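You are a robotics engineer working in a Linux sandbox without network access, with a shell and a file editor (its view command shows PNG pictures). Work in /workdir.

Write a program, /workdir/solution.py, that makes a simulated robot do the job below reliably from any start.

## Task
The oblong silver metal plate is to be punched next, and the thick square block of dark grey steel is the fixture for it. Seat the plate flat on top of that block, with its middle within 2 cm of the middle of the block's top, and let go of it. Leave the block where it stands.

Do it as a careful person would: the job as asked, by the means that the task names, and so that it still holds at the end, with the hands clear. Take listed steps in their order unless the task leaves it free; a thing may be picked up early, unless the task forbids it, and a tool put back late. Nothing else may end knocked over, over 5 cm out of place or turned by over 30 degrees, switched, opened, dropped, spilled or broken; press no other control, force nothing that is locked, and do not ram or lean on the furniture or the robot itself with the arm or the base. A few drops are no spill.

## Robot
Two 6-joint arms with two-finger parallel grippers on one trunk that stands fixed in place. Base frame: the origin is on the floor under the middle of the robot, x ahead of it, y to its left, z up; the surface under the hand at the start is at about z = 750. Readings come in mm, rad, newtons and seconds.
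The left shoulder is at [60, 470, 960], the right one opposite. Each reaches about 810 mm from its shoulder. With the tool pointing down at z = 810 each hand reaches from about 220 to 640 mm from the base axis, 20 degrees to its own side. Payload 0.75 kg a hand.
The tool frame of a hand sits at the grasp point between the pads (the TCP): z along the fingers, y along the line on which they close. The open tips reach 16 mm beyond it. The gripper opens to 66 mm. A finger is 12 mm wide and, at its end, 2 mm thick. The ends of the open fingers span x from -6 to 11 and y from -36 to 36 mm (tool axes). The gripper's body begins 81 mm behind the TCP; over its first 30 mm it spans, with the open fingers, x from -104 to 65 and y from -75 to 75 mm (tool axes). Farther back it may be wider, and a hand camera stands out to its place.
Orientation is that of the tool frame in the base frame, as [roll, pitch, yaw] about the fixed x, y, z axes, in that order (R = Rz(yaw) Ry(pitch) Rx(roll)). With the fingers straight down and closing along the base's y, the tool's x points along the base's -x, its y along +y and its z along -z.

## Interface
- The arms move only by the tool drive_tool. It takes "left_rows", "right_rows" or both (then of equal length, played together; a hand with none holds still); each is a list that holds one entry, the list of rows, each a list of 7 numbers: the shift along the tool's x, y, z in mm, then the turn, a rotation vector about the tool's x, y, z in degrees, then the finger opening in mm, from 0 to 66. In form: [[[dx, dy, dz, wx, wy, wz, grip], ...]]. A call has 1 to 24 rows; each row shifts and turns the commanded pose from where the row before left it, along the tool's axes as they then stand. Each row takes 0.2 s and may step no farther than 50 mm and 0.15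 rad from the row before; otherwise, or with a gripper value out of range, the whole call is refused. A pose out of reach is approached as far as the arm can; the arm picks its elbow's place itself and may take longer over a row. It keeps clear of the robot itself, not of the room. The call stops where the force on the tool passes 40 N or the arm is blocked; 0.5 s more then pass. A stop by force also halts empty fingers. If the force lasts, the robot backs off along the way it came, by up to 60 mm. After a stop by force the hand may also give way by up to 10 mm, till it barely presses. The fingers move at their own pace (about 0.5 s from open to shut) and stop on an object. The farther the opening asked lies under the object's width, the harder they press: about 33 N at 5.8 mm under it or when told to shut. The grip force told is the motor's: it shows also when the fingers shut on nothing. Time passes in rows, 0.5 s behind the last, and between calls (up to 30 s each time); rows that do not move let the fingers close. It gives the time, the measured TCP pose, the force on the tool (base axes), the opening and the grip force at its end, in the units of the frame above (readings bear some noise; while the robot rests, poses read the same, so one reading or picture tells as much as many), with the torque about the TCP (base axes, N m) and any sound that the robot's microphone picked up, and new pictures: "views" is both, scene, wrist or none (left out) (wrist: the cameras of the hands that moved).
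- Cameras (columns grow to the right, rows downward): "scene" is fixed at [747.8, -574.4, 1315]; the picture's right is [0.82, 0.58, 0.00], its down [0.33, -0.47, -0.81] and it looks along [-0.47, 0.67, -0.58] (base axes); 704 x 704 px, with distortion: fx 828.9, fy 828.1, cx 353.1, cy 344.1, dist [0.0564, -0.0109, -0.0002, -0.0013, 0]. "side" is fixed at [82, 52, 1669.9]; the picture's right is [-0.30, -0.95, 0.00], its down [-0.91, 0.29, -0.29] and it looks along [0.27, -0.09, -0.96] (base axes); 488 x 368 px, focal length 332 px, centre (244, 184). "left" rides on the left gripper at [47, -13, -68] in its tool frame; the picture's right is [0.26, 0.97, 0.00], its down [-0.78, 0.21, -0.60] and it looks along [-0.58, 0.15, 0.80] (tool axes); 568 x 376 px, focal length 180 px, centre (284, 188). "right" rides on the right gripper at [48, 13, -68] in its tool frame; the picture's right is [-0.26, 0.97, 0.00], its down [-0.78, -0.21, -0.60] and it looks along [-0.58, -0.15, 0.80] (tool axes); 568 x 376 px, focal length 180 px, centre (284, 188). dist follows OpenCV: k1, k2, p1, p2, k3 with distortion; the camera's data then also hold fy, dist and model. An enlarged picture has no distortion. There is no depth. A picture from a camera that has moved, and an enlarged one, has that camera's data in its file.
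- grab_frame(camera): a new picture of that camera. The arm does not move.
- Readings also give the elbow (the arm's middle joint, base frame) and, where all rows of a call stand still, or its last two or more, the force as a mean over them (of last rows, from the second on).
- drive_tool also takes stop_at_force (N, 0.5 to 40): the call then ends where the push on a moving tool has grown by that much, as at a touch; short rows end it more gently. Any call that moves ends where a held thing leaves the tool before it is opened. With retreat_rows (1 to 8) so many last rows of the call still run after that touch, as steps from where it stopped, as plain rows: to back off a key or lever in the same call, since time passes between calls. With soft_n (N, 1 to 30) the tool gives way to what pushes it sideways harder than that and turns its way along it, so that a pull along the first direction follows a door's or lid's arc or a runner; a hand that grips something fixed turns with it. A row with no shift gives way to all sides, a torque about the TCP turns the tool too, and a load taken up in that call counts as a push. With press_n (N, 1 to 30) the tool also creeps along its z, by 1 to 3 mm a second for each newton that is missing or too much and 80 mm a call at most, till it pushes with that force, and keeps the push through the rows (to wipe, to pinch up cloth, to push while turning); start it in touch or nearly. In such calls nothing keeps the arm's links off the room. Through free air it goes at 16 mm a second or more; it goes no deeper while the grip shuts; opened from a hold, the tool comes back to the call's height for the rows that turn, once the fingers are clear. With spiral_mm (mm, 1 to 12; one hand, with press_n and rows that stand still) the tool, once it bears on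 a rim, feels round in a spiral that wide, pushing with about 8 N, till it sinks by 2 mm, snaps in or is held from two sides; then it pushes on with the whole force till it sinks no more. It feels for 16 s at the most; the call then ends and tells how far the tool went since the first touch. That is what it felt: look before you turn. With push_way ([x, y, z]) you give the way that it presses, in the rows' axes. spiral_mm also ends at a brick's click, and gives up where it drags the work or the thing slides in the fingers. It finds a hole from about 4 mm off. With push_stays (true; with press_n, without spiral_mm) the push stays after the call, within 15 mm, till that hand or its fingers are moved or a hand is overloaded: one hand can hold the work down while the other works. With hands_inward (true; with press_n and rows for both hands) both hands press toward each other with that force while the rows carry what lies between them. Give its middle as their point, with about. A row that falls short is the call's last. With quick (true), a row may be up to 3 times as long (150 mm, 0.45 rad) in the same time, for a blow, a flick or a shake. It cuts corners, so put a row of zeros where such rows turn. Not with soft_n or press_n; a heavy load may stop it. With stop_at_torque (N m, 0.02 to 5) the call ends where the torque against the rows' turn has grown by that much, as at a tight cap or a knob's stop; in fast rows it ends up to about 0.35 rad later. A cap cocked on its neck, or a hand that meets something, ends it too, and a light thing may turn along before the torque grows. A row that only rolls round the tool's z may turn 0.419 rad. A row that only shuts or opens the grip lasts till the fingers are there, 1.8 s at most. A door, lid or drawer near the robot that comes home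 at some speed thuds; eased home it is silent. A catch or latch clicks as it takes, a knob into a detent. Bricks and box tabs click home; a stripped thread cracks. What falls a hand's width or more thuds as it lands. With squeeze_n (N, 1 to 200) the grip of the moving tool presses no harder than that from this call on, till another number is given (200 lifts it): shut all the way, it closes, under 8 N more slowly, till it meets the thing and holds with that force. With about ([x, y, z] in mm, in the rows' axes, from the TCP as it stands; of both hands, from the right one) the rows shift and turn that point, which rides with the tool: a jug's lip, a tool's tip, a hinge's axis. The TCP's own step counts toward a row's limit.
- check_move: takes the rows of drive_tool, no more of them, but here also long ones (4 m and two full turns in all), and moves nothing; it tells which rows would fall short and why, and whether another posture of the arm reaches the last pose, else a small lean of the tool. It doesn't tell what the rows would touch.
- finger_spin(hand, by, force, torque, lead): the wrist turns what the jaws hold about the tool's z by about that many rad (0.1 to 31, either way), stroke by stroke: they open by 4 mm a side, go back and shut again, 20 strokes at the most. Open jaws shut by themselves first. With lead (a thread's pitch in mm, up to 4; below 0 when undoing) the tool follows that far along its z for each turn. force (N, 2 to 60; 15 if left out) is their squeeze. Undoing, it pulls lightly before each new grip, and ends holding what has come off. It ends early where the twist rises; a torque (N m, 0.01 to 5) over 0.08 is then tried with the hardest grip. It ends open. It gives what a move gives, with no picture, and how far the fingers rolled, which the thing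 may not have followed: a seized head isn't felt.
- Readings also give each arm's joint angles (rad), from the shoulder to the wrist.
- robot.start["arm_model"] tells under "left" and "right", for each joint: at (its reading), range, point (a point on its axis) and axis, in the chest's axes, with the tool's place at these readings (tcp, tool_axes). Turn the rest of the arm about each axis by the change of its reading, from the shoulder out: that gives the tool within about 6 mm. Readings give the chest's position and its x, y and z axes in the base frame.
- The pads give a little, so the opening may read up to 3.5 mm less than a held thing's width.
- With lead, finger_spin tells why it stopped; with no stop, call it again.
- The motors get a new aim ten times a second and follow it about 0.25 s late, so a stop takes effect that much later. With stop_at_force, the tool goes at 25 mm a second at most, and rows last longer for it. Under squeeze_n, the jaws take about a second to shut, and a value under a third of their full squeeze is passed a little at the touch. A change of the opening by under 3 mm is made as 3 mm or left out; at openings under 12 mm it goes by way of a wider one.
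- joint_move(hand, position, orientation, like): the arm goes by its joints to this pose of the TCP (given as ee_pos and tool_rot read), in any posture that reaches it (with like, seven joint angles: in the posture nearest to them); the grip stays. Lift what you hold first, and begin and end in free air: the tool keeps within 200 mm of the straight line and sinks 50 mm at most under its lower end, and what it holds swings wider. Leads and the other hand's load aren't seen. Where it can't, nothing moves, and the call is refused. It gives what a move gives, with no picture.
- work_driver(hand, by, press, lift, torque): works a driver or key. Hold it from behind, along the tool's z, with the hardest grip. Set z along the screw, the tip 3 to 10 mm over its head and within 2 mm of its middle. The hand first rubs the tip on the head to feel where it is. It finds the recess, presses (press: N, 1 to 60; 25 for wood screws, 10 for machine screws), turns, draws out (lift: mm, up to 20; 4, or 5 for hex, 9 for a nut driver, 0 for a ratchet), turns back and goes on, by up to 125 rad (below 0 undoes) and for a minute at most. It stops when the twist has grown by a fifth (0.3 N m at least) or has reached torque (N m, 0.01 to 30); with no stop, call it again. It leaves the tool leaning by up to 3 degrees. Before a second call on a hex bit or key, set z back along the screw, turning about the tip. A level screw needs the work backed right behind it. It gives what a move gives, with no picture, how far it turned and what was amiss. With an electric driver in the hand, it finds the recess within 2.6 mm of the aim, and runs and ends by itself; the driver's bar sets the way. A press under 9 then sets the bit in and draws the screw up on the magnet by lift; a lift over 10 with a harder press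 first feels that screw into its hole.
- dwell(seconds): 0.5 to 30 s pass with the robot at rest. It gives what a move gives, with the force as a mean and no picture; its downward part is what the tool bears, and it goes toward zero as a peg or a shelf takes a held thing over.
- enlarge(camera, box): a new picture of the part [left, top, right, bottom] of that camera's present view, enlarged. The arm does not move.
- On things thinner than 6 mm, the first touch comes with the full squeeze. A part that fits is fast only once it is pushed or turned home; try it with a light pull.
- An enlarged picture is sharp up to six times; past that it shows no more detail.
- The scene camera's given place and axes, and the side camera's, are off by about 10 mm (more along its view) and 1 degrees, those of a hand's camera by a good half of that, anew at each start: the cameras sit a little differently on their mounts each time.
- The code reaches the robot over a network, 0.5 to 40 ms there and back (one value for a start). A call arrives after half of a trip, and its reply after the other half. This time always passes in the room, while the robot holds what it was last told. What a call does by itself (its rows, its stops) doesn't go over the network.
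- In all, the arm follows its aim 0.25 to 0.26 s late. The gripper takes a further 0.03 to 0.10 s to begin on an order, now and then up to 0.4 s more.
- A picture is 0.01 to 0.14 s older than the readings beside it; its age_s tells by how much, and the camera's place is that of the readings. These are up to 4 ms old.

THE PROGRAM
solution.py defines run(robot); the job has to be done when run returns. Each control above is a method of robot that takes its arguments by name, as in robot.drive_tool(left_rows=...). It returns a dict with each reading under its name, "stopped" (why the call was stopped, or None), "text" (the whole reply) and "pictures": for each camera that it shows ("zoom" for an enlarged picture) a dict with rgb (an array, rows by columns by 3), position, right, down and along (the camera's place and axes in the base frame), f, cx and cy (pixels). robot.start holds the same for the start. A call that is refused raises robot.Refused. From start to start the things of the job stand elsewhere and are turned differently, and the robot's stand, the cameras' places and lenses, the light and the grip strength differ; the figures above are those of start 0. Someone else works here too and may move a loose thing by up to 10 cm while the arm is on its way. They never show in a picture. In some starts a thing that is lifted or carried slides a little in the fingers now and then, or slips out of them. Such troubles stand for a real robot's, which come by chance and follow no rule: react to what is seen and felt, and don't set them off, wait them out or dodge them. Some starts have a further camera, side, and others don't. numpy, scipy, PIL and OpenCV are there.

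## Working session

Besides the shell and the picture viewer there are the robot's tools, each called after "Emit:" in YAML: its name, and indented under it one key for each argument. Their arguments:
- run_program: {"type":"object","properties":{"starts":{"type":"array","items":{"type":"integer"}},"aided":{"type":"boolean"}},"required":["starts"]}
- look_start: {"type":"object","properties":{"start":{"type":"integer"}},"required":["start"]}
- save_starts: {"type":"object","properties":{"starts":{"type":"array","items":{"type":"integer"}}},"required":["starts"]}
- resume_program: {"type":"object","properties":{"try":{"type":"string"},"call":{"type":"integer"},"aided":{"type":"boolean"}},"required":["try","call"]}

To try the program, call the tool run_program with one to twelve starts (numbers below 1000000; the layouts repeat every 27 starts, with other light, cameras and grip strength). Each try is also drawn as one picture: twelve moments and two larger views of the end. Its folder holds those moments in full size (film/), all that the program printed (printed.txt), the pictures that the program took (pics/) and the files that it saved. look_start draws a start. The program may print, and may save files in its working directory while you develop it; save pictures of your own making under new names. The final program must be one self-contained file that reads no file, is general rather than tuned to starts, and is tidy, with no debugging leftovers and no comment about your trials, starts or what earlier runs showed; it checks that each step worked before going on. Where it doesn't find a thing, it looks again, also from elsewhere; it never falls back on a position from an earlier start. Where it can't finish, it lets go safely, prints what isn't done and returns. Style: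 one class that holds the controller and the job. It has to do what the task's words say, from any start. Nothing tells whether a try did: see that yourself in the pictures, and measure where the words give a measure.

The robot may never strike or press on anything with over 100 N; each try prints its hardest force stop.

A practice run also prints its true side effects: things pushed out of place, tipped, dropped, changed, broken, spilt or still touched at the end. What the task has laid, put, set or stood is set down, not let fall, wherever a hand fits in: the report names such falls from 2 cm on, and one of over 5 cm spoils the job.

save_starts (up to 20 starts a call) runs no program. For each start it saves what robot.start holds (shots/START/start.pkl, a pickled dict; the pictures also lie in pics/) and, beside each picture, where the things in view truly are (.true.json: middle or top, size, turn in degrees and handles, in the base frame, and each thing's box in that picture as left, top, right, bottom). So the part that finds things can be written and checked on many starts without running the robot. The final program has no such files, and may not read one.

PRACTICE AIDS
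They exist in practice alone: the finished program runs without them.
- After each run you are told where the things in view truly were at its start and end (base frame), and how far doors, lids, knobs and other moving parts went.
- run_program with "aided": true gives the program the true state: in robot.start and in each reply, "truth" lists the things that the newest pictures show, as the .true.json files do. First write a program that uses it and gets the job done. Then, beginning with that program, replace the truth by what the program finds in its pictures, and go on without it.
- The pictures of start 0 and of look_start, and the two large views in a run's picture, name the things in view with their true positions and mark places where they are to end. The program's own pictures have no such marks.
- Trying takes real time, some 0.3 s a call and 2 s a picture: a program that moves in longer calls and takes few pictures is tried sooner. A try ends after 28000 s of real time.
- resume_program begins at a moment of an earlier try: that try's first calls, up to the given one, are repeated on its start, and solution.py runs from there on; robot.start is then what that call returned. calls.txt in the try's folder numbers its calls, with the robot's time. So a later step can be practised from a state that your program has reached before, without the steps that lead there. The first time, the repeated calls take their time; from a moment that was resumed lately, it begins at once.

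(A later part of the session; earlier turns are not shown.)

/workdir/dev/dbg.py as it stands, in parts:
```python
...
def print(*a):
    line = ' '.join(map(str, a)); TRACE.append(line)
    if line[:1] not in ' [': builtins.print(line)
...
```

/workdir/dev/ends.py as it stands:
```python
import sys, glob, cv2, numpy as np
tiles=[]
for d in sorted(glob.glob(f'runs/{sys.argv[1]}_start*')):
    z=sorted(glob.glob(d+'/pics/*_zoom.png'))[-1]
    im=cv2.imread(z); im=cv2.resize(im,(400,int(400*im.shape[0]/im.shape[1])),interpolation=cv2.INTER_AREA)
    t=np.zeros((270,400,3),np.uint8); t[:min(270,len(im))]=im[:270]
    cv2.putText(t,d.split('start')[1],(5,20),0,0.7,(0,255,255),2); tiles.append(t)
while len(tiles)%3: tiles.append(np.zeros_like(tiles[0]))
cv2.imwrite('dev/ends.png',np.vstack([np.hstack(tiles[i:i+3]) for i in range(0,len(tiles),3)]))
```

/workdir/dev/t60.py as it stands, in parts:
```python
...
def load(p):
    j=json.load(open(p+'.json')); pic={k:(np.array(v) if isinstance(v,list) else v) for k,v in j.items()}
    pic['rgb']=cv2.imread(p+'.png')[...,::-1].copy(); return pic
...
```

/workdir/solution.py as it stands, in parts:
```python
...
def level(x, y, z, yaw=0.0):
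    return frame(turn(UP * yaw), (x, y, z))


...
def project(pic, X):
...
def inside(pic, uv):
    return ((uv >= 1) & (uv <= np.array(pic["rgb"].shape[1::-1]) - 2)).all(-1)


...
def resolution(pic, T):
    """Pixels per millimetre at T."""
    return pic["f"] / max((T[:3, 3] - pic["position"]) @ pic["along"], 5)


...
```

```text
truly, at the end (base frame, mm): oblong blank backup plate middle [357.0, -11.0, 770.0], turned 163.0 degrees; punching block seat top [357.0, -11.0, 767.0], turned 163.0 degrees; white charging plug middle [561.0, -535.0, 754.0], turned 90.0 degrees; automatic centre punch middle [583.0, 495.0, 758.0], turned 180.0 degrees; chip card reader middle [550.0, -616.0, 771.0], turned -180.0 degrees; round power plug middle [560.0, -335.0, 755.0], turned 90.0 degrees; microfibre cloth middle [366.0, 669.0, 753.0], its own corners [[195.0, 833.0, 753.0], [204.0, 509.0, 754.0], [527.0, 512.0, 754.0], [518.0, 835.0, 755.0]], 100% lying open; rubber stamp middle [510.0, -730.0, 790.0], turned -90.0 degrees; spare washer middle [659.0, 534.0, 754.0], turned -95.0 degrees; white charging lead middle [672.0, -489.0, 753.0]; black touchscreen wallet middle [566.0, -237.0, 756.0], turned -169.0 degrees; round power lead middle [672.0, -381.0, 753.0]; laminated guide board middle [557.0, 230.0, 752.0], turned 180.0 degrees; grey plate tray middle [690.0, 435.0, 757.0], turned 180.0 degrees; spare washer middle [690.0, 534.0, 754.0], turned -112.0 degrees; yellow washer tray middle [690.0, 550.0, 757.0], turned -180.0 degrees
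truly, parts that move: signer select button slides from 0 (shut) to 0 (open) mm: -0 at the start, -0 to -0 on the way, -0 at the end; cased miner fan turns from 0 (shut) to 360 (open) degrees: 0 at the start, 0 to 0 on the way, 0 at the end; wallet on key slides from 0 (shut) to 1 (open) mm: -0 at the start, -0 to -0 on the way, -0 at the end; wallet ok key slides from 0 (shut) to 1 (open) mm: -0 at the start, -0 to -0 on the way, -0 at the end; wallet down key slides from 0 (shut) to 1 (open) mm: -0 at the start, -0 to -0 on the way, -0 at the end; wallet f key slides from 0 (shut) to 1 (open) mm: -0 at the start, -0 to -0 on the way, -0 at the end; wallet delete key slides from 0 (shut) to 1 (open) mm: -0 at the start, -0 to -0 on the way, -0 at the end; wallet up key slides from 0 (shut) to 1 (open) mm: -0 at the start, -0 to -0 on the way, -0 at the end
The plate is seated in the block.

start 119: the program ran to its end; ended at 90 s after 91 calls; force stops 0; side effects: none; picture: runs/044_start119/film.png
truly, at the start (base frame, mm): oblong blank backup plate middle [583.0, -148.0, 753.0], turned 143.0 degrees; punching block seat top [267.0, 12.0, 767.0], turned -56.0 degrees; round power plug middle [509.0, -335.0, 755.0], turned 90.0 degrees; black touchscreen wallet middle [516.0, -237.0, 756.0], turned -169.0 degrees; orange opening pick middle [527.0, -204.0, 751.0], turned 176.0 degrees; steel punching block middle [267.0, 12.0, 760.0], turned -146.0 degrees; clear usb dongle middle [558.0, -177.0, 755.0], turned 68.0 degrees; red display wedge middle [444.0, -85.0, 759.0], turned 180.0 degrees; handwritten note card middle [595.0, -229.0, 751.0], turned -176.0 degrees; round power lead middle [622.0, -381.0, 753.0]; wallet down key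 middle [670.0, -250.0, 766.0], slid to -0.0 (shut 0.0, open 1.0); wallet ok key middle [670.0, -239.0, 766.0], slid to -0.0 (shut 0.0, open 1.0); wallet on key middle [669.0, -229.0, 766.0], slid to -0.0 (shut 0.0, open 1.0); white charging plug middle [511.0, -535.0, 754.0], turned 90.0 degrees; wallet up key middle [681.0, -249.0, 766.0], slid to -0.0 (shut 0.0, open 1.0); wallet delete key middle [680.0, -239.0, 766.0], slid to -0.0 (shut 0.0, open 1.0)
truly, at the end (base frame, mm): oblong blank backup plate middle [267.0, 12.0, 770.0], turned -146.0 degrees; punching block seat top [267.0, 12.0, 767.0], turned -56.0 degrees; white charging plug middle [511.0, -535.0, 754.0], turned 90.0 degrees; automatic centre punch middle [533.0, 495.0, 758.0], turned 180.0 degrees; chip card reader middle [500.0, -616.0, 771.0], turned 180.0 degrees; round power plug middle [509.0, -335.0, 755.0], turned 90.0 degrees; microfibre cloth middle [316.0, 669.0, 753.0], its own corners [[145.0, 833.0, 753.0], [154.0, 509.0, 754.0], [477.0, 512.0, 754.0], [468.0, 835.0, 755.0]], 100% lying open; white charging lead middle [622.0, -490.0, 753.0]; rubber stamp middle [460.0, -730.0, 790.0], turned -90.0 degrees; round power lead middle [622.0, -381.0, 753.0]; grey plate tray middle [640.0, 435.0, 757.0], turned 180.0 degrees; black touchscreen wallet middle [516.0, -237.0, 756.0], turned -169.0 degrees; yellow washer tray middle [640.0, 550.0, 757.0], turned 180.0 degrees; laminated guide board middle [507.0, 230.0, 752.0], turned 180.0 degrees; teal chip card middle [620.0, -630.0, 753.0], turned 180.0 degrees; blue card tray middle [620.0, -630.0, 756.0], turned 180.0 degrees
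truly, parts that move: wallet down key slides from 0 (shut) to 1 (open) mm: -0 at the start, -0 to -0 on the way, -0 at the end; wallet ok key slides from 0 (shut) to 1 (open) mm: -0 at the start, -0 to -0 on the way, -0 at the end; wallet on key slides from 0 (shut) to 1 (open) mm: -0 at the start, -0 to -0 on the way, -0 at the end; wallet up key slides from 0 (shut) to 1 (open) mm: -0 at the start, -0 to -0 on the way, -0 at the end; wallet delete key slides from 0 (shut) to 1 (open) mm: -0 at the start, -0 to -0 on the way, -0 at the end; cased miner fan turns from 0 (shut) to 360 (open) degrees: 0 at the start, 0 to 0 on the way, 0 at the end; wallet f key slides from 0 (shut) to 1 (open) mm: -0 at the start, -0 to -0 on the way, -0 at the end; wallet e key slides from 0 (shut) to 1 (open) mm: -0 at the start, -0 to -0 on the way, -0 at the end
The plate is seated in the block.

start 120: the program ran to its end; ended at 177 s after 175 calls; force stops 0; side effects: none; picture: runs/044_start120/film.png
truly, at the start (base frame, mm): oblong blank backup plate middle [583.0, -198.0, 753.0], turned 143.0 degrees; punching block seat top [294.0, 79.0, 767.0], turned 60.0 degrees; red display wedge middle [444.0, -135.0, 759.0], turned 180.0 degrees; steel punching block middle [294.0, 79.0, 760.0], turned -30.0 degrees; black touchscreen wallet middle [516.0, -287.0, 756.0], turned -169.0 degrees; orange opening pick middle [527.0, -254.0, 751.0], turned 176.0 degrees; clear usb dongle middle [558.0, -227.0, 755.0], turned 68.0 degrees; round power plug middle [509.0, -385.0, 755.0], turned 90.0 degrees; laminated guide board middle [507.0, 180.0, 752.0], turned 180.0 degrees; handwritten note card middle [595.0, -279.0, 751.0], turned -176.0 degrees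; signer select button middle [659.0, -189.0, 769.0], slid to -0.0 (shut 0.0, open 0.0); cased miner middle [640.0, -62.0, 772.0], turned -165.0 degrees; blue signer board middle [682.0, -189.0, 759.0], turned 179.0 degrees; plain washer middle [678.0, -238.0, 752.0], turned 180.0 degrees; cased miner fan middle [661.0, -56.0, 784.0], turned to 0.0 degrees (shut 0.0, open 360.0); grey node computer middle [637.0, 192.0, 772.0], turned 178.0 degrees
truly, at the end (base frame, mm): oblong blank backup plate middle [295.0, 80.0, 770.0], turned 150.0 degrees; punching block seat top [294.0, 80.0, 767.0], turned 60.0 degrees; automatic centre punch middle [533.0, 445.0, 758.0], turned 180.0 degrees; round power plug middle [509.0, -385.0, 755.0], turned 90.0 degrees; white charging plug middle [511.0, -585.0, 754.0], turned 90.0 degrees; microfibre cloth middle [316.0, 619.0, 753.0], its own corners [[145.0, 783.0, 753.0], [154.0, 459.0, 754.0], [477.0, 462.0, 754.0], [468.0, 785.0, 755.0]], 100% lying open; chip card reader middle [500.0, -666.0, 771.0], turned 180.0 degrees; spare washer middle [609.0, 484.0, 754.0], turned -95.0 degrees; black touchscreen wallet middle [516.0, -287.0, 756.0], turned -169.0 degrees; spare washer middle [609.0, 516.0, 754.0], turned -146.0 degrees; round power lead middle [622.0, -431.0, 753.0]; white charging lead middle [622.0, -540.0, 753.0]; spare washer middle [640.0, 484.0, 754.0], turned -112.0 degrees; yellow washer tray middle [640.0, 500.0, 757.0], turned 180.0 degrees; spare washer middle [640.0, 516.0, 754.0], turned -163.0 degrees; orange opening pick middle [527.0, -254.0, 751.0], turned 176.0 degrees
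truly, parts that move: signer select button slides from 0 (shut) to 0 (open) mm: -0 at the start, -0 to -0 on the way, -0 at the end; cased miner fan turns from 0 (shut) to 360 (open) degrees: 0 at the start, 0 to 0 on the way, 0 at the end; wallet on key slides from 0 (shut) to 1 (open) mm: -0 at the start, -0 to -0 on the way, -0 at the end; wallet ok key slides from 0 (shut) to 1 (open) mm: -0 at the start, -0 to -0 on the way, -0 at the end; wallet f key slides from 0 (shut) to 1 (open) mm: -0 at the start, -0 to -0 on the way, -0 at the end; wallet down key slides from 0 (shut) to 1 (open) mm: -0 at the start, -0 to -0 on the way, -0 at the end; wallet delete key slides from 0 (shut) to 1 (open) mm: -0 at the start, -0 to -0 on the way, -0 at the end; wallet e key slides from 0 (shut) to 1 (open) mm: -0 at the start, -0 to -0 on the way, -0 at the end
Setback: the block is not seen where it was.
The plate is seated in the block.

start 121: the program ran to its end; ended at 181 s after 177 calls; force stops 0; side effects: none; picture: runs/044_start121/film.png
truly, at the start (base frame, mm): oblong blank backup plate middle [583.0, -98.0, 753.0], turned 143.0 degrees; punching block seat top [344.0, 147.0, 767.0], turned 44.0 degrees; red display wedge middle [444.0, -35.0, 759.0], turned -180.0 degrees; black touchscreen wallet middle [516.0, -187.0, 756.0], turned -169.0 degrees; orange opening pick middle [527.0, -154.0, 751.0], turned 176.0 degrees; steel punching block middle [344.0, 147.0, 760.0], turned -46.0 degrees; clear usb dongle middle [558.0, -127.0, 755.0], turned 69.0 degrees; round power plug middle [510.0, -285.0, 755.0], turned 90.0 degrees; handwritten note card middle [595.0, -179.0, 751.0], turned -176.0 degrees; laminated guide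 board middle [507.0, 280.0, 752.0], turned 180.0 degrees; plain washer middle [678.0, -137.0, 752.0], turned 180.0 degrees; blue signer board middle [682.0, -89.0, 759.0], turned 179.0 degrees; round power lead middle [622.0, -331.0, 753.0]; clear keypad wallet middle [684.0, -208.0, 759.0], turned -178.0 degrees; cased miner middle [640.0, 38.0, 772.0], turned -165.0 degrees; cased miner fan middle [661.0, 45.0, 784.0], turned to 0.0 degrees (shut 0.0, open 360.0)
truly, at the end (base frame, mm): oblong blank backup plate middle [345.0, 146.0, 770.0], turned -136.0 degrees; punching block seat top [345.0, 146.0, 767.0], turned 44.0 degrees; white charging plug middle [511.0, -485.0, 754.0], turned 90.0 degrees; chip card reader middle [500.0, -566.0, 771.0], turned -180.0 degrees; centre punch tip middle [473.0, 545.0, 758.0], slid to -0.0 (shut 0.0, open 12.0); automatic centre punch middle [533.0, 545.0, 758.0], turned 180.0 degrees; rubber stamp middle [460.0, -680.0, 790.0], turned -90.0 degrees; round power plug middle [510.0, -285.0, 755.0], turned 90.0 degrees; white charging lead middle [622.0, -439.0, 753.0]; laminated guide board middle [507.0, 280.0, 752.0], turned 180.0 degrees; teal chip card middle [620.0, -580.0, 753.0], turned 180.0 degrees; blue card tray middle [620.0, -580.0, 756.0], turned -180.0 degrees; round power lead middle [622.0, -331.0, 753.0]; grey plate tray middle [640.0, 485.0, 757.0], turned 180.0 degrees; microfibre cloth middle [316.0, 719.0, 753.0], its own corners [[145.0, 883.0, 753.0], [154.0, 559.0, 754.0], [477.0, 562.0, 754.0], [468.0, 885.0, 755.0]], 100% lying open; spray bottle trigger middle [210.0, -788.0, 975.0], turned to -0.0 degrees (shut 0.0, open 20.0)
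truly, parts that move: cased miner fan turns from 0 (shut) to 360 (open) degrees: 0 at the start, 0 to 0 on the way, 0 at the end; signer select button slides from 0 (shut) to 0 (open) mm: -0 at the start, -0 to -0 on the way, -0 at the end; centre punch tip slides from 0 (shut) to 12 (open) mm: -0 at the start, -0 to -0 on the way, -0 at the end; wallet on key slides from 0 (shut) to 1 (open) mm: -0 at the start, -0 to -0 on the way, -0 at the end; wallet ok key slides from 0 (shut) to 1 (open) mm: -0 at the start, -0 to -0 on the way, -0 at the end; wallet down key slides from 0 (shut) to 1 (open) mm: -0 at the start, -0 to -0 on the way, -0 at the end; wallet f key slides from 0 (shut) to 1 (open) mm: -0 at the start, -0 to -0 on the way, -0 at the end; wallet delete key slides from 0 (shut) to 1 (open) mm: -0 at the start, -0 to -0 on the way, -0 at the end
Setback: the arm was stopped: stopped in row 1 (right hand): the held thing left the tool; the commanded pose is now the measured one.
The plate is seated in the block.

start 122: the program ran to its end; ended at 108 s after 114 calls; force stops 0; side effects: none; picture: runs/044_start122/film.png
truly, at the start (base frame, mm): oblong blank backup plate middle [633.0, -148.0, 753.0], turned 143.0 degrees; punching block seat top [273.0, -3.0, 767.0], turned -43.0 degrees; steel punching block middle [273.0, -3.0, 760.0], turned -133.0 degrees; red display wedge middle [494.0, -85.0, 759.0], turned -180.0 degrees; black touchscreen wallet middle [566.0, -237.0, 756.0], turned -169.0 degrees; round power plug middle [560.0, -335.0, 755.0], turned 90.0 degrees; orange opening pick middle [577.0, -204.0, 751.0], turned 176.0 degrees; clear usb dongle middle [608.0, -177.0, 755.0], turned 69.0 degrees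; laminated guide board middle [557.0, 230.0, 752.0], turned 180.0 degrees; handwritten note card middle [645.0, -229.0, 751.0], turned -176.0 degrees; cased miner middle [690.0, -12.0, 772.0], turned -165.0 degrees; round power lead middle [672.0, -381.0, 753.0]; cased miner fan middle [711.0, -5.0, 784.0], turned to 0.0 degrees (shut 0.0, open 360.0); wallet on key middle [719.0, -228.0, 766.0], slid to -0.0 (shut 0.0, open 1.0); wallet ok key middle [720.0, -239.0, 766.0], slid to -0.0 (shut 0.0, open 1.0); signer select button middle [709.0, -138.0, 769.0], slid to -0.0 (shut 0.0, open 0.0)
truly, at the end (base frame, mm): oblong blank backup plate middle [273.0, -2.0, 770.0], turned -133.0 degrees; punching block seat top [273.0, -3.0, 767.0], turned -43.0 degrees; centre punch tip middle [523.0, 495.0, 758.0], slid to -0.0 (shut 0.0, open 12.0); automatic centre punch middle [583.0, 495.0, 758.0], turned 180.0 degrees; white charging plug middle [561.0, -535.0, 754.0], turned 90.0 degrees; microfibre cloth middle [366.0, 669.0, 753.0], its own corners [[195.0, 833.0, 753.0], [204.0, 509.0, 754.0], [527.0, 512.0, 754.0], [518.0, 835.0, 755.0]], 100% lying open; chip card reader middle [550.0, -616.0, 771.0], turned -180.0 degrees; round power plug middle [560.0, -335.0, 755.0], turned 90.0 degrees; rubber stamp middle [510.0, -730.0, 790.0], turned -90.0 degrees; black touchscreen wallet middle [566.0, -237.0, 756.0], turned -169.0 degrees; laminated guide board middle [557.0, 230.0, 752.0], turned 180.0 degrees; white charging lead middle [672.0, -489.0, 753.0]; grey plate tray middle [690.0, 435.0, 757.0], turned 180.0 degrees; round power lead middle [672.0, -381.0, 753.0]; yellow washer tray middle [690.0, 550.0, 757.0], turned -180.0 degrees; orange opening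 pick middle [577.0, -204.0, 751.0], turned 176.0 degrees
truly, parts that move: cased miner fan turns from 0 (shut) to 360 (open) degrees: 0 at the start, 0 to 0 on the way, 0 at the end; wallet on key slides from 0 (shut) to 1 (open) mm: -0 at the start, -0 to -0 on the way, -0 at the end; wallet ok key slides from 0 (shut) to 1 (open) mm: -0 at the start, -0 to -0 on the way, -0 at the end; signer select button slides from 0 (shut) to 0 (open) mm: -0 at the start, -0 to -0 on the way, -0 at the end; centre punch tip slides from 0 (shut) to 12 (open) mm: -0 at the start, -0 to -0 on the way, -0 at the end; wallet f key slides from 0 (shut) to 1 (open) mm: -0 at the start, -0 to -0 on the way, -0 at the end; wallet down key slides from 0 (shut) to 1 (open) mm: -0 at the start, -0 to -0 on the way, -0 at the end; wallet delete key slides from 0 (shut) to 1 (open) mm: -0 at the start, -0 to -0 on the way, -0 at the end
The plate is seated in the block.

start 123: the program ran to its end; ended at 102 s after 108 calls; force stops 0; side effects: none; picture: runs/044_start123/film.png
truly, at the start (base frame, mm): oblong blank backup plate middle [583.0, -98.0, 753.0], turned 143.0 degrees; punching block seat top [242.0, 86.0, 767.0], turned 37.0 degrees; steel punching block middle [242.0, 86.0, 760.0], turned -53.0 degrees; red display wedge middle [444.0, -35.0, 759.0], turned -180.0 degrees; laminated guide board middle [507.0, 280.0, 752.0], turned 180.0 degrees; touchscreen wallet side button middle [481.0, -157.0, 757.0], slid to -0.0 (shut 0.0, open 0.0); cased miner middle [640.0, 38.0, 772.0], turned -165.0 degrees; cased miner fan middle [661.0, 45.0, 784.0], turned to 0.0 degrees (shut 0.0, open 360.0); black touchscreen wallet middle [516.0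, -187.0, 756.0], turned -169.0 degrees; orange opening pick middle [527.0, -154.0, 751.0], turned 176.0 degrees; grey node computer middle [637.0, 293.0, 772.0], turned 178.0 degrees; clear usb dongle middle [558.0, -127.0, 755.0], turned 69.0 degrees; round power plug middle [510.0, -285.0, 755.0], turned 90.0 degrees; black computer lid middle [717.0, 181.0, 774.0], turned -180.0 degrees; black mini computer middle [717.0, 181.0, 762.0], turned -180.0 degrees; handwritten note card middle [595.0, -179.0, 751.0], turned -176.0 degrees
truly, at the end (base frame, mm): oblong blank backup plate middle [240.0, 88.0, 770.0], turned -144.0 degrees; punching block seat top [240.0, 88.0, 767.0], turned 36.0 degrees; centre punch tip middle [473.0, 545.0, 758.0], slid to -0.0 (shut 0.0, open 12.0); white charging plug middle [511.0, -485.0, 754.0], turned 90.0 degrees; chip card reader middle [500.0, -566.0, 771.0], turned -180.0 degrees; automatic centre punch middle [533.0, 545.0, 758.0], turned 180.0 degrees; rubber stamp middle [460.0, -680.0, 790.0], turned -90.0 degrees; round power plug middle [510.0, -285.0, 755.0], turned 90.0 degrees; white charging lead middle [622.0, -439.0, 753.0]; laminated guide board middle [507.0, 280.0, 752.0], turned 180.0 degrees; teal chip card middle [620.0, -580.0, 753.0], turned 180.0 degrees; blue card tray middle [620.0, -580.0, 756.0], turned -180.0 degrees; grey plate tray middle [640.0, 485.0, 757.0], turned 180.0 degrees; round power lead middle [622.0, -331.0, 753.0]; microfibre cloth middle [316.0, 719.0, 753.0], its own corners [[145.0, 883.0, 753.0], [154.0, 559.0, 754.0], [477.0, 562.0, 754.0], [468.0, 885.0, 755.0]], 100% lying open; yellow washer tray middle [640.0, 600.0, 757.0], turned -180.0 degrees
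truly, parts that move: touchscreen wallet side button slides from 0 (shut) to 0 (open) mm: -0 at the start, -0 to -0 on the way, -0 at the end; cased miner fan turns from 0 (shut) to 360 (open) degrees: 0 at the start, 0 to 0 on the way, 0 at the end; centre punch tip slides from 0 (shut) to 12 (open) mm: -0 at the start, -0 to -0 on the way, -0 at the end; wallet on key slides from 0 (shut) to 1 (open) mm: -0 at the start, -0 to -0 on the way, -0 at the end; wallet ok key slides from 0 (shut) to 1 (open) mm: -0 at the start, -0 to -0 on the way, -0 at the end; wallet down key slides from 0 (shut) to 1 (open) mm: -0 at the start, -0 to -0 on the way, -0 at the end; wallet f key slides from 0 (shut) to 1 (open) mm: -0 at the start, -0 to -0 on the way, -0 at the end; wallet delete key slides from 0 (shut) to 1 (open) mm: -0 at the start, -0 to -0 on the way, -0 at the end
The plate is seated in the block.
```

View /workdir/runs/044_start116/film.png

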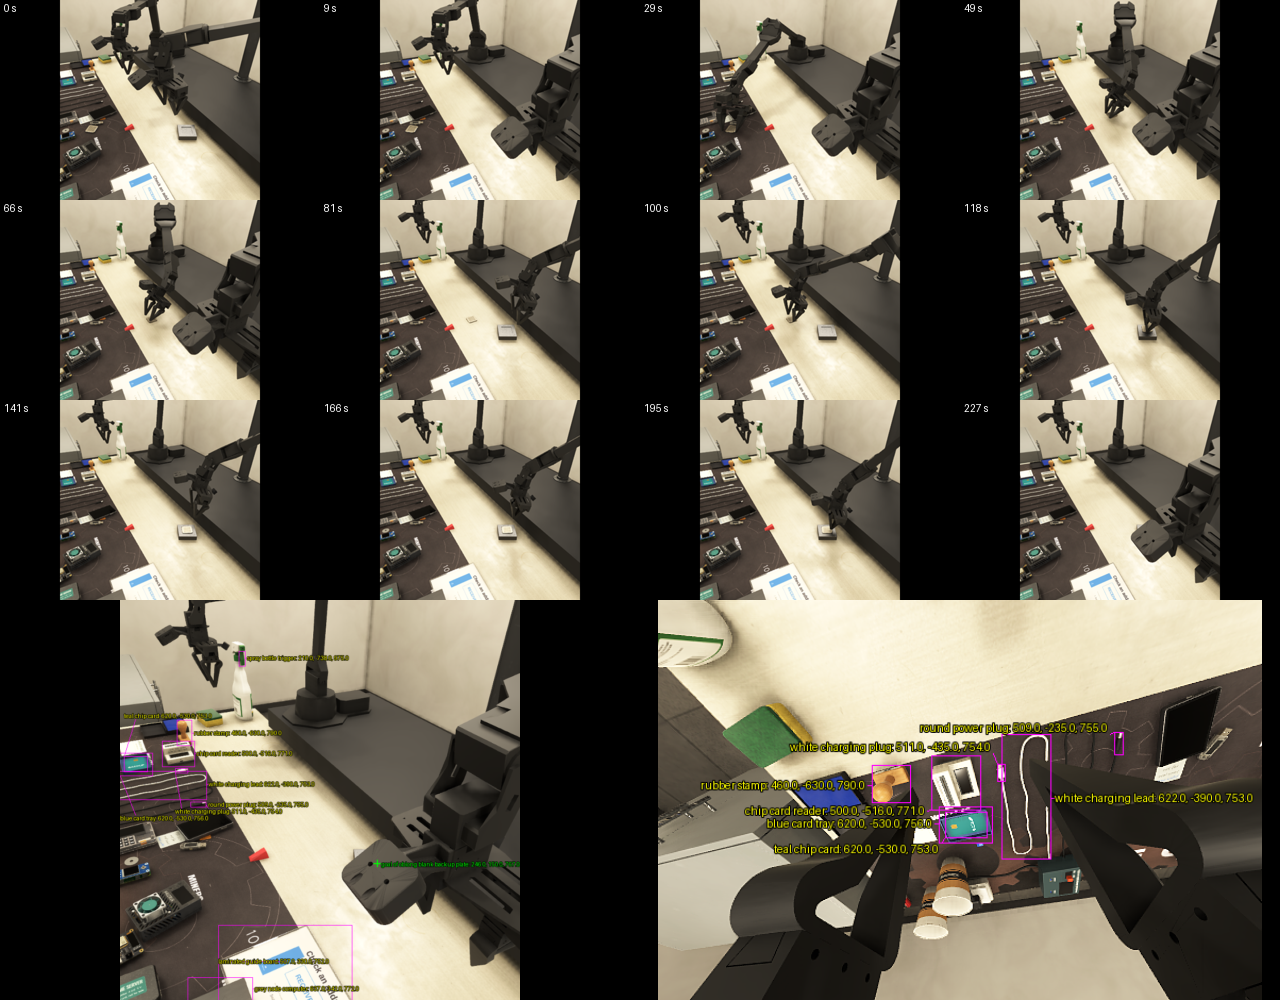

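```bash
cd /workdir && cp solution.py dev/final_v2.py && python3 dev/ends.py 044; python3 - <<'E'
import json,glob,os
for p in sorted(glob.glob('/workdir/runs/044_start116/pics/*.json')):
    j=json.load(open(p)); print(os.path.basename(p)[:-5], j.get('position'), j.get('along'))
E
awk '{d=$2-p; p=$2; if (d>1.3 || $4!="drive_tool") printf "%s:%s(%.1f)%s ", $1,$2,d,substr($4,1,1)}' runs/044_start116/calls.txt
```

```text
000_left [319.8, 187.9, 1033.3] [0.5716, 0.157, -0.8053]
000_right [362.8, -101.7, 1027.3] [0.571, -0.1609, -0.8051]
000_scene [641.9, 653.4, 1311.5] [-0.3984, -0.7574, -0.5173]
000_side [148.2, 23.0, 1695.3] [0.1885, 0.0157, -0.9819]
001_scene [641.9, 653.4, 1311.5] [-0.3984, -0.7574, -0.5173]
002_zoom [641.9, 653.4, 1311.5] [-0.3984, -0.7574, -0.5173]
003_scene [641.9, 653.4, 1311.5] [-0.3984, -0.7574, -0.5173]
004_zoom [641.9, 653.4, 1311.5] [-0.3984, -0.7574, -0.5173]
008_right [195.7, 55.2, 909.6] [0.5308, 0.6927, -0.4882]
009_zoom [195.7, 55.3, 909.6] [0.5308, 0.693, -0.4878]
012_right [512.3, -145.3, 885.0] [0.657, 0.6343, -0.4075]
013_zoom [512.3, -145.3, 885.0] [0.6571, 0.6343, -0.4074]
016_zoom [504.0, -143.0, 846.2] [0.6858, 0.683, -0.2514]
019_zoom [526.9, -111.1, 821.2] [0.694, 0.6816, -0.2318]
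021_zoom [544.3, -91.6, 788.4] [0.6949, 0.6792, -0.2364]
033_zoom [554.2, -83.7, 825.8] [0.7014, 0.6884, -0.1846]
036_right [296.1, -119.2, 898.5] [0.1291, 0.9273, -0.3513]
080_left [174.0, 200.8, 934.1] [0.7709, -0.1769, -0.6119]
081_zoom [174.0, 200.7, 934.0] [0.771, -0.177, -0.6118]
084_left [346.9, 91.9, 920.1] [0.1462, -0.7646, -0.6278]
085_zoom [346.9, 91.8, 920.1] [0.1462, -0.7646, -0.6277]
089_zoom [235.3, -14.1, 918.4] [0.7978, 0.1156, -0.5918]
091_zoom [245.5, -21.3, 870.1] [0.7855, 0.0841, -0.613]
093_zoom [259.5, -20.1, 835.2] [0.783, 0.085, -0.6162]
110_zoom [261.9, -24.0, 852.8] [0.7996, 0.0573, -0.5978]
113_zoom [171.2, 158.4, 879.5] [0.6949, -0.2404, -0.6778]
115_zoom [176.8, 159.1, 862.0] [0.7006, -0.2493, -0.6686]
121_zoom [177.4, 157.5, 852.9] [0.7007, -0.2364, -0.6732]
122_zoom [177.4, 157.4, 852.9] [0.7007, -0.2366, -0.6731]
137_zoom [179.3, 157.5, 847.6] [0.6971, -0.2527, -0.671]
143_zoom [253.3, 198.9, 886.8] [-0.2051, -0.7318, -0.6499]
145_left [160.2, 173.3, 934.6] [0.749, -0.2332, -0.6201]
146_zoom [160.2, 173.4, 934.6] [0.7491, -0.2331, -0.6201]
149_left [159.3, 169.3, 936.2] [0.7464, -0.2258, -0.6261]
150_zoom [159.3, 169.2, 936.2] [0.7464, -0.2259, -0.626]
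152_zoom [177.3, 155.5, 890.9] [0.7052, -0.2575, -0.6605]
186_left [159.9, 166.8, 934.6] [0.7406, -0.2475, -0.6247]
187_zoom [159.7, 166.8, 934.4] [0.7418, -0.2482, -0.6231]
189_left [157.1, 166.7, 933.5] [0.7467, -0.2355, -0.6221]
190_zoom [157.0, 166.7, 933.5] [0.7467, -0.2355, -0.6221]
193_zoom [174.1, 155.2, 892.0] [0.7017, -0.2568, -0.6646]
226_left [159.6, 165.2, 932.1] [0.746, -0.2411, -0.6208]
227_zoom [159.6, 165.2, 932.1] [0.746, -0.2411, -0.6208]
229_left [155.9, 166.4, 935.0] [0.7408, -0.2322, -0.6303]
230_zoom [155.9, 166.4, 935.0] [0.7408, -0.2322, -0.6304]
233_zoom [178.2, 154.6, 891.8] [0.7059, -0.2597, -0.6589]
253_zoom [173.5, 162.6, 900.1] [0.6938, -0.2485, -0.6759]
1:0.1(0.1)g 2:1.6(1.5)e 3:1.7(0.1)g 4:4.1(2.4)e 5:8.7(4.6)d 6:12.5(3.8)d 7:12.6(0.1)g 8:12.8(0.2)e 9:17.8(5.0)d 10:17.8(0.0)g 11:18.0(0.2)e 12:20.4(2.4)d 13:22.1(1.7)d 14:22.1(0.0)e 15:23.9(1.8)d 16:23.9(0.0)e 17:25.3(1.4)d 18:25.3(0.0)e 29:33.3(0.1)e 30:38.5(5.2)d 31:38.5(0.0)g 32:43.9(5.4)d 34:46.5(1.7)d 57:64.7(2.0)d 62:69.2(1.4)d 63:71.0(1.8)d 64:76.3(5.3)d 66:81.4(4.4)d 67:81.4(0.0)g 68:81.6(0.2)e 69:86.8(5.2)d 70:86.9(0.1)g 71:87.0(0.1)e 72:89.2(2.2)d 73:94.3(5.1)d 74:94.3(0.0)e 75:95.9(1.6)d 76:95.9(0.0)e 77:97.3(1.4)d 78:97.3(0.0)e 93:108.2(0.0)e 94:111.0(2.8)d 95:111.0(0.0)e 96:112.5(1.5)d 97:112.5(0.0)e 103:116.4(0.0)e 104:116.7(0.3)e 117:126.0(0.0)e 118:127.4(1.4)d 121:133.8(4.3)d 122:133.9(0.1)e 123:139.3(5.4)d 124:139.4(0.1)g 125:139.5(0.1)e 126:140.9(1.4)d 127:140.9(0.0)g 128:141.1(0.2)e 129:144.1(3.0)d 130:144.1(0.0)e 131:146.0(1.9)d 132:147.4(1.4)d 159:168.8(1.7)d 160:170.4(1.6)d 161:170.4(0.0)g 162:170.5(0.1)e 164:171.7(0.0)g 165:171.9(0.2)e 166:175.3(3.4)d 167:175.3(0.0)e 168:177.2(1.9)d 169:178.6(1.4)d 195:198.5(1.3)d 196:199.8(1.3)d 197:201.3(1.5)d 198:201.3(0.0)g 199:201.4(0.1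)e 201:202.6(0.0)g 202:202.7(0.1)e 203:205.2(2.5)d 204:205.2(0.0)e 205:207.1(1.9)d 206:208.4(1.3)d 222:221.6(1.4)d 223:221.6(0.0)e 225:227.2(4.4)d 
```

```bash
cd /workdir && cat dev/sol.py dev/cls.py dev/dbg.py > solution.py
```

```text
(no output)
```

Emit:
run_program:
  starts: [116]
  aided: true

```text
start 116: the program did not end by itself; ended at 822 s after 1586 calls; force stops 0; side effects: none; picture: runs/045_start116/film.png
truly, at the start (base frame, mm): oblong blank backup plate middle [583.0, -48.0, 753.0], turned 143.0 degrees; punching block seat top [244.0, 152.0, 767.0], turned -117.0 degrees; touchscreen wallet side button middle [481.0, -107.0, 757.0], slid to -0.0 (shut 0.0, open 0.0); black touchscreen wallet middle [516.0, -137.0, 756.0], turned -169.0 degrees; steel punching block middle [244.0, 152.0, 760.0], turned 153.0 degrees; orange opening pick middle [527.0, -104.0, 751.0], turned 176.0 degrees; red display wedge middle [444.0, 15.0, 759.0], turned 180.0 degrees; clear usb dongle middle [558.0, -77.0, 755.0], turned 68.0 degrees; round power plug middle [509.0, -235.0, 755.0], turned 90.0 degrees; laminated guide board middle [507.0, 330.0, 752.0], turned 180.0 degrees; handwritten note card middle [595.0, -129.0, 751.0], turned -176.0 degrees; wallet on key middle [669.0, -129.0, 766.0], slid to -0.0 (shut 0.0, open 1.0); wallet ok key middle [670.0, -139.0, 766.0], slid to -0.0 (shut 0.0, open 1.0); wallet down key middle [670.0, -150.0, 766.0], slid to -0.0 (shut 0.0, open 1.0); wallet f key middle [680.0, -128.0, 766.0], slid to -0.0 (shut 0.0, open 1.0); wallet delete key middle [680.0, -139.0, 766.0], slid to -0.0 (shut 0.0, open 1.0)
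truly, at the end (base frame, mm): oblong blank backup plate middle [531.0, -66.0, 758.0], turned -133.0 degrees; punching block seat top [244.0, 152.0, 767.0], turned -117.0 degrees; chip card reader middle [500.0, -516.0, 771.0], turned 180.0 degrees; white charging plug middle [511.0, -435.0, 754.0], turned 90.0 degrees; rubber stamp middle [460.0, -630.0, 790.0], turned -90.0 degrees; centre punch tip middle [473.0, 595.0, 758.0], slid to -0.0 (shut 0.0, open 12.0); laminated guide board middle [507.0, 330.0, 752.0], turned 180.0 degrees; automatic centre punch middle [533.0, 595.0, 758.0], turned 180.0 degrees; spray bottle trigger middle [210.0, -738.0, 975.0], turned to -0.0 degrees (shut 0.0, open 20.0); teal chip card middle [620.0, -530.0, 753.0], turned 180.0 degrees; blue card tray middle [620.0, -530.0, 756.0], turned 180.0 degrees; white charging lead middle [622.0, -390.0, 753.0]; grey plate tray middle [640.0, 535.0, 757.0], turned 180.0 degrees; grey node computer middle [637.0, 342.0, 772.0], turned 178.0 degrees; round power plug middle [509.0, -235.0, 755.0], turned 90.0 degrees; spare washer middle [609.0, 634.0, 754.0], turned -95.0 degrees
truly, parts that move: touchscreen wallet side button slides from 0 (shut) to 0 (open) mm: -0 at the start, -0 to -0 on the way, -0 at the end; wallet on key slides from 0 (shut) to 1 (open) mm: -0 at the start, -0 to -0 on the way, -0 at the end; wallet ok key slides from 0 (shut) to 1 (open) mm: -0 at the start, -0 to -0 on the way, -0 at the end; wallet down key slides from 0 (shut) to 1 (open) mm: -0 at the start, -0 to -0 on the way, -0 at the end; wallet f key slides from 0 (shut) to 1 (open) mm: -0 at the start, -0 to -0 on the way, -0 at the end; wallet delete key slides from 0 (shut) to 1 (open) mm: -0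 at the start, -0 to -0 on the way, -0 at the end; cased miner reset button slides from 0 (shut) to 1 (open) mm: -0 at the start, -0 to -0 on the way, -0 at the end; cased miner page button slides from 0 (shut) to 1 (open) mm: -0 at the start, -0 to -0 on the way, -0 at the end
Setback: the arm was stopped: stopped in row 10 (right hand): the held thing left the tool; the commanded pose is now the measured one.
Setback: the plate is not seen where it was.
Setback: the plate is nowhere to be seen.
Setback: the plate is nowhere to be seen.
Setback: the plate is nowhere to be seen.
Setback: the plate is nowhere to be seen.
Setback: the plate is nowhere to be seen.
Setback: the plate is nowhere to be seen.
Setback: the plate is nowhere to be seen.
Setback: the plate is nowhere to be seen.
Setback: the plate is nowhere to be seen.
Setback: the plate is nowhere to be seen.
Setback: the plate is nowhere to be seen.
Setback: the plate is nowhere to be seen.
Setback: the plate is nowhere to be seen.
Setback: the plate is nowhere to be seen.
Setback: the plate is nowhere to be seen.
Setback: the plate is nowhere to be seen.
Not done: the plate is not seated flat in the block.
calls 1586 time 822.0
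```

```bash
cd /workdir && cat dev/sol.py dev/cls.py > solution.py; cut -c1-330 runs/045_start116/trace.txt | sed -n '/== work_home/,$p' | head -60
```

```text
cut: runs/045_start116/trace.txt: No such file or directory
```

View /workdir/runs/045_start116/film.png

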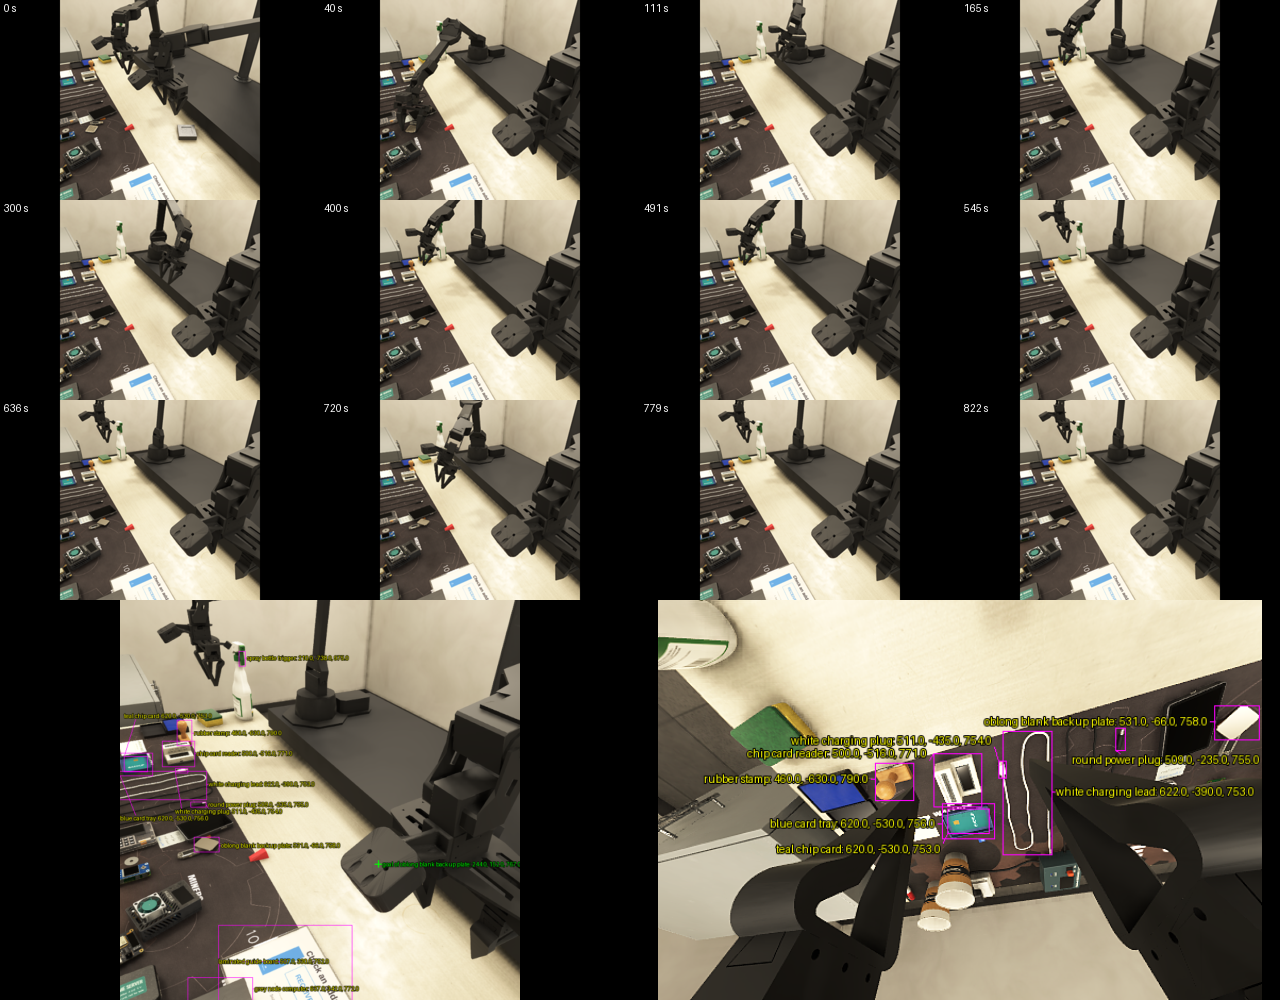

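```bash
cd /workdir && ls -la runs/045_start116 | head -20; ls runs/045_start116/pics | wc -l; ls runs/045_start116/pics | grep png | head -70 | tr '\n' ' '; tail -5 runs/045_start116/printed.txt; sed -n 25,75p runs/045_start116/calls.txt | tr '\n' ';'; df -h /workdir | tail -1
```

```text
total 1326576
drwxr-xr-x   4 agent agent       4096 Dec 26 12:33 .
drwxr-xr-x 132 agent agent       4096 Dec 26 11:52 ..
-rw-r--r--   1 agent agent      33303 Jan  1  1970 calls.txt
drwxr-xr-x   2 agent agent       4096 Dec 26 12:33 film
-rw-r--r--   1 agent agent    1206146 Jan  1  1970 film.png
-rw-r--r--   1 agent agent 1356985215 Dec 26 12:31 log.pkl
drwxr-xr-x   2 agent agent     102400 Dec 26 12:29 pics
-rw-r--r--   1 agent agent        928 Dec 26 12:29 printed.txt
-rw-r--r--   1 agent agent      50361 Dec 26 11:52 solution.py
2754
000_left.png 000_right.png 000_scene.png 000_side.png 001_scene.png 002_zoom.png 003_scene.png 004_zoom.png 005_zoom.png 006_zoom.png 007_zoom.png 008_zoom.png 009_zoom.png 010_side.png 012_zoom.png 016_right.png 017_zoom.png 020_right.png 021_zoom.png 024_zoom.png 027_zoom.png 029_zoom.png 057_zoom.png 065_left.png 066_zoom.png 069_left.png 070_zoom.png 071_zoom.png 072_zoom.png 073_zoom.png 074_zoom.png 075_zoom.png 076_zoom.png 077_scene.png 078_zoom.png 079_zoom.png 080_zoom.png 081_zoom.png 082_zoom.png 083_zoom.png 084_side.png 085_zoom.png 086_zoom.png 087_zoom.png 088_zoom.png 089_zoom.png 090_zoom.png 096_scene.png 097_zoom.png 098_zoom.png 099_zoom.png 1001_left.png 1002_zoom.png 1003_zoom.png 1004_zoom.png 1005_zoom.png 1006_zoom.png 1007_zoom.png 1009_left.png 100_zoom.png 1010_zoom.png 1011_zoom.png 1012_zoom.png 1013_zoom.png 1014_zoom.png 1015_zoom.png 1019_right.png 101_zoom.png 1020_zoom.png 1021_zoom.png Setback: the plate is nowhere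 to be seen.
Setback: the plate is nowhere to be seen.
Setback: the plate is nowhere to be seen.
Not done: the plate is not seated flat in the block.
calls 1586 time 822.0
25 30.8 s enlarge;26 31.5 s drive_tool;27 32.2 s drive_tool;28 33.0 s drive_tool;29 33.7 s drive_tool;30 34.4 s drive_tool;31 35.1 s drive_tool;32 35.9 s drive_tool;33 36.6 s drive_tool;34 37.3 s drive_tool;35 38.1 s drive_tool;36 38.8 s drive_tool;37 39.5 s drive_tool;38 40.3 s drive_tool;39 41.0 s drive_tool;40 41.7 s drive_tool;41 42.4 s drive_tool;42 43.2 s drive_tool;43 43.9 s drive_tool;44 44.8 s drive_tool;45 45.5 s drive_tool;46 46.3 s drive_tool;47 47.9 s drive_tool;48 49.1 s drive_tool;49 49.8 s drive_tool;50 49.8 s enlarge;51 54.0 s drive_tool;52 55.8 s drive_tool;53 57.5 s drive_tool;54 62.5 s drive_tool;55 66.7 s drive_tool;56 66.7 s grab_frame;57 66.9 s enlarge;58 70.3 s drive_tool;59 70.3 s grab_frame;60 70.4 s enlarge;61 70.5 s enlarge;62 70.7 s enlarge;63 70.7 s enlarge;64 70.8 s enlarge;65 70.9 s enlarge;66 71.0 s enlarge;67 71.1 s grab_frame;68 72.7 s enlarge;69 72.8 s enlarge;70 72.9 s enlarge;71 73.0 s enlarge;72 73.1 s enlarge;73 73.2 s enlarge;74 73.3 s grab_frame;75 75.6 s enlarge;/dev/vda        252G  9.1G   73G  12% /
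```

```bash
cd /workdir && rm runs/045_start116/log.pkl && cat > dev/t61.py <<'E'
import sys, glob, os, json, cv2, numpy as np
sys.path.insert(0,'/workdir'); sys.path.insert(0,'/workdir/dev')
import solution as S
from t60 import load, eul
P=np.array([531,-66,758.])
ps=sorted(glob.glob('runs/045_start116/pics/*.json'),key=lambda p:int(os.path.basename(p).split('_')[0]))
tiles=[]
for p in ps:
    n=os.path.basename(p)[:-5]
    if not 58<int(n.split('_')[0])<260: continue
    pic=load(p[:-5])
    uv=S.project(pic,P[None])
    if S.inside(pic,uv)[0]:
        res=S.resolution(pic,S.level(*P))
        r=int(45*res); u,v=uv[0].astype(int)
        im=cv2.copyMakeBorder(pic['rgb'][...,::-1],r,r,r,r,0)[v:v+2*r,u:u+2*r]
        t=cv2.resize(im,(200,200),interpolation=cv2.INTER_CUBIC); cv2.putText(t,f'{n} {res:.1f}',(2,14),0,0.45,(0,255,255),1); tiles.append(t)
print(len(tiles)); tiles=tiles[:24]
while len(tiles)%6: tiles.append(np.zeros_like(tiles[0]))
cv2.imwrite('dev/m1.png',np.vstack([np.hstack(tiles[i:i+6]) for i in range(0,len(tiles),6)]))
E
python3 dev/t61.py
```

```text
42
```

View /workdir/dev/m1.png

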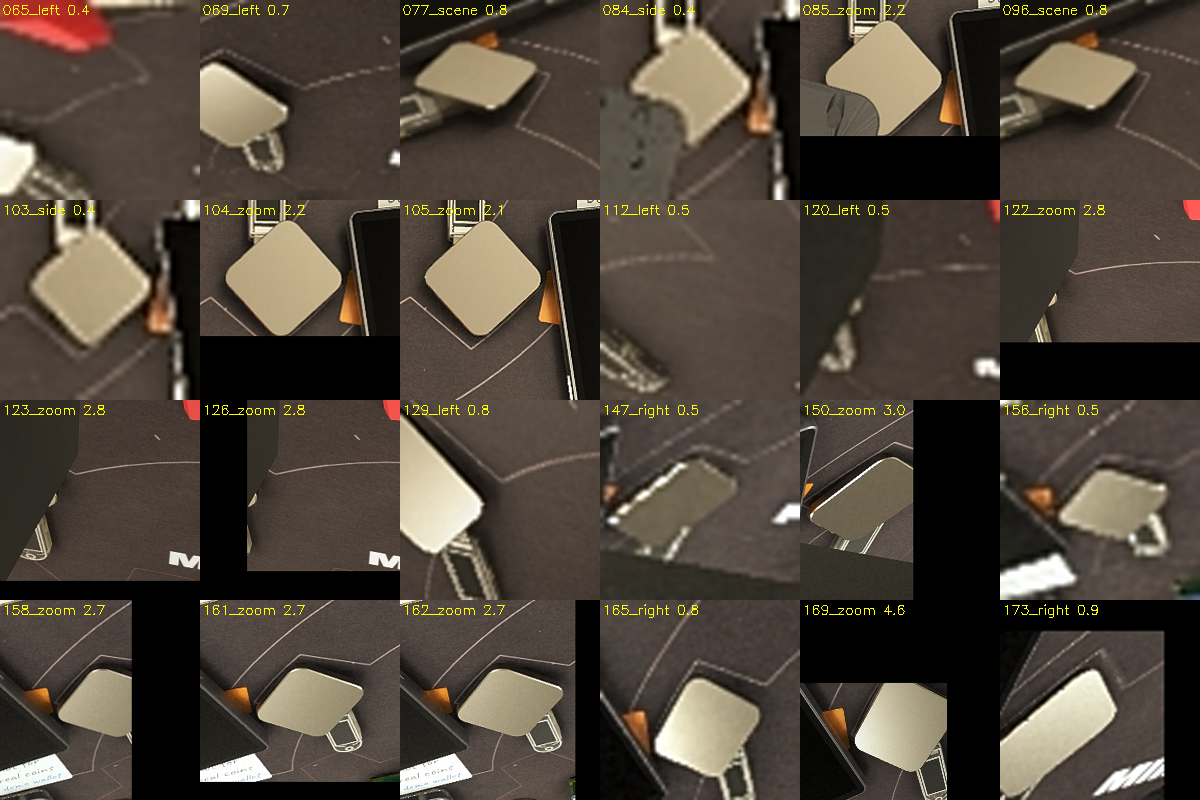

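```bash
cd /workdir; ls -d runs/*_start* | wc -l; for d in runs/*_start*; do n=$(grep -c -E "left the tool|did not come up" $d/printed.txt 2>/dev/null); m=$(grep -c "nowhere" $d/printed.txt 2>/dev/null); if [ "${n:-0}" != 0 ] || [ "${m:-0}" != 0 ]; then echo -n "$(basename $d):$n/$m  "; fi; done; echo; grep -h -o -E "TRUE \[[^]]*\] [-0-9.]+ [0-9]+" runs/*/trace.txt | awk '$NF>25' | sort | uniq -c | sort -k1nr | head; python3 - <<'E'
import pickle,glob
s=pickle.load(open(sorted(glob.glob('/workdir/shots/*/start.pkl'))[0],'rb'))
print(s.keys()); print(s['arm_model']['left']['range']); print(s['arm_model']['left']['point'])
E
```

```text
130
011_start13:3/0  011_start22:2/0  016_start12:1/0  016_start15:1/0  038_start50:2/0  038_start54:4/0  038_start57:3/0  040_start43:1/0  040_start54:4/0  041_start91:1/0  041_start94:2/0  041_start96:2/0  042_start109:1/0  044_start117:1/0  044_start121:1/0  045_start116:1/16  
dict_keys(['stopped', 'text', 'time', 'left_ee_pos', 'left_tool_rot', 'left_ft_force', 'left_ft_torque', 'left_opening', 'left_finger_force', 'left_joint angles', 'left_elbow', 'right_ee_pos', 'right_tool_rot', 'right_ft_force', 'right_ft_torque', 'right_opening', 'right_finger_force', 'right_joint angles', 'right_elbow', 'chest position', 'chest axes', 'pictures', 'arm_model'])
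[[-3.05433, 3.05433], [-1.81514, 1.22173], [0.0, 0.0], [0.03491, 3.10669], [-3.05433, 3.05433], [-1.8326, 2.19911], [-3.05433, 3.05433]]
[[60.0, 470.0, -48.0], [60.0, 470.0, 0.0], [60.0, 470.0, 0.0], [200.5, 322.2, 228.0], [337.4, 178.2, 205.6], [405.9, 106.1, 194.4], [404.8, 107.0, 89.7]]
```

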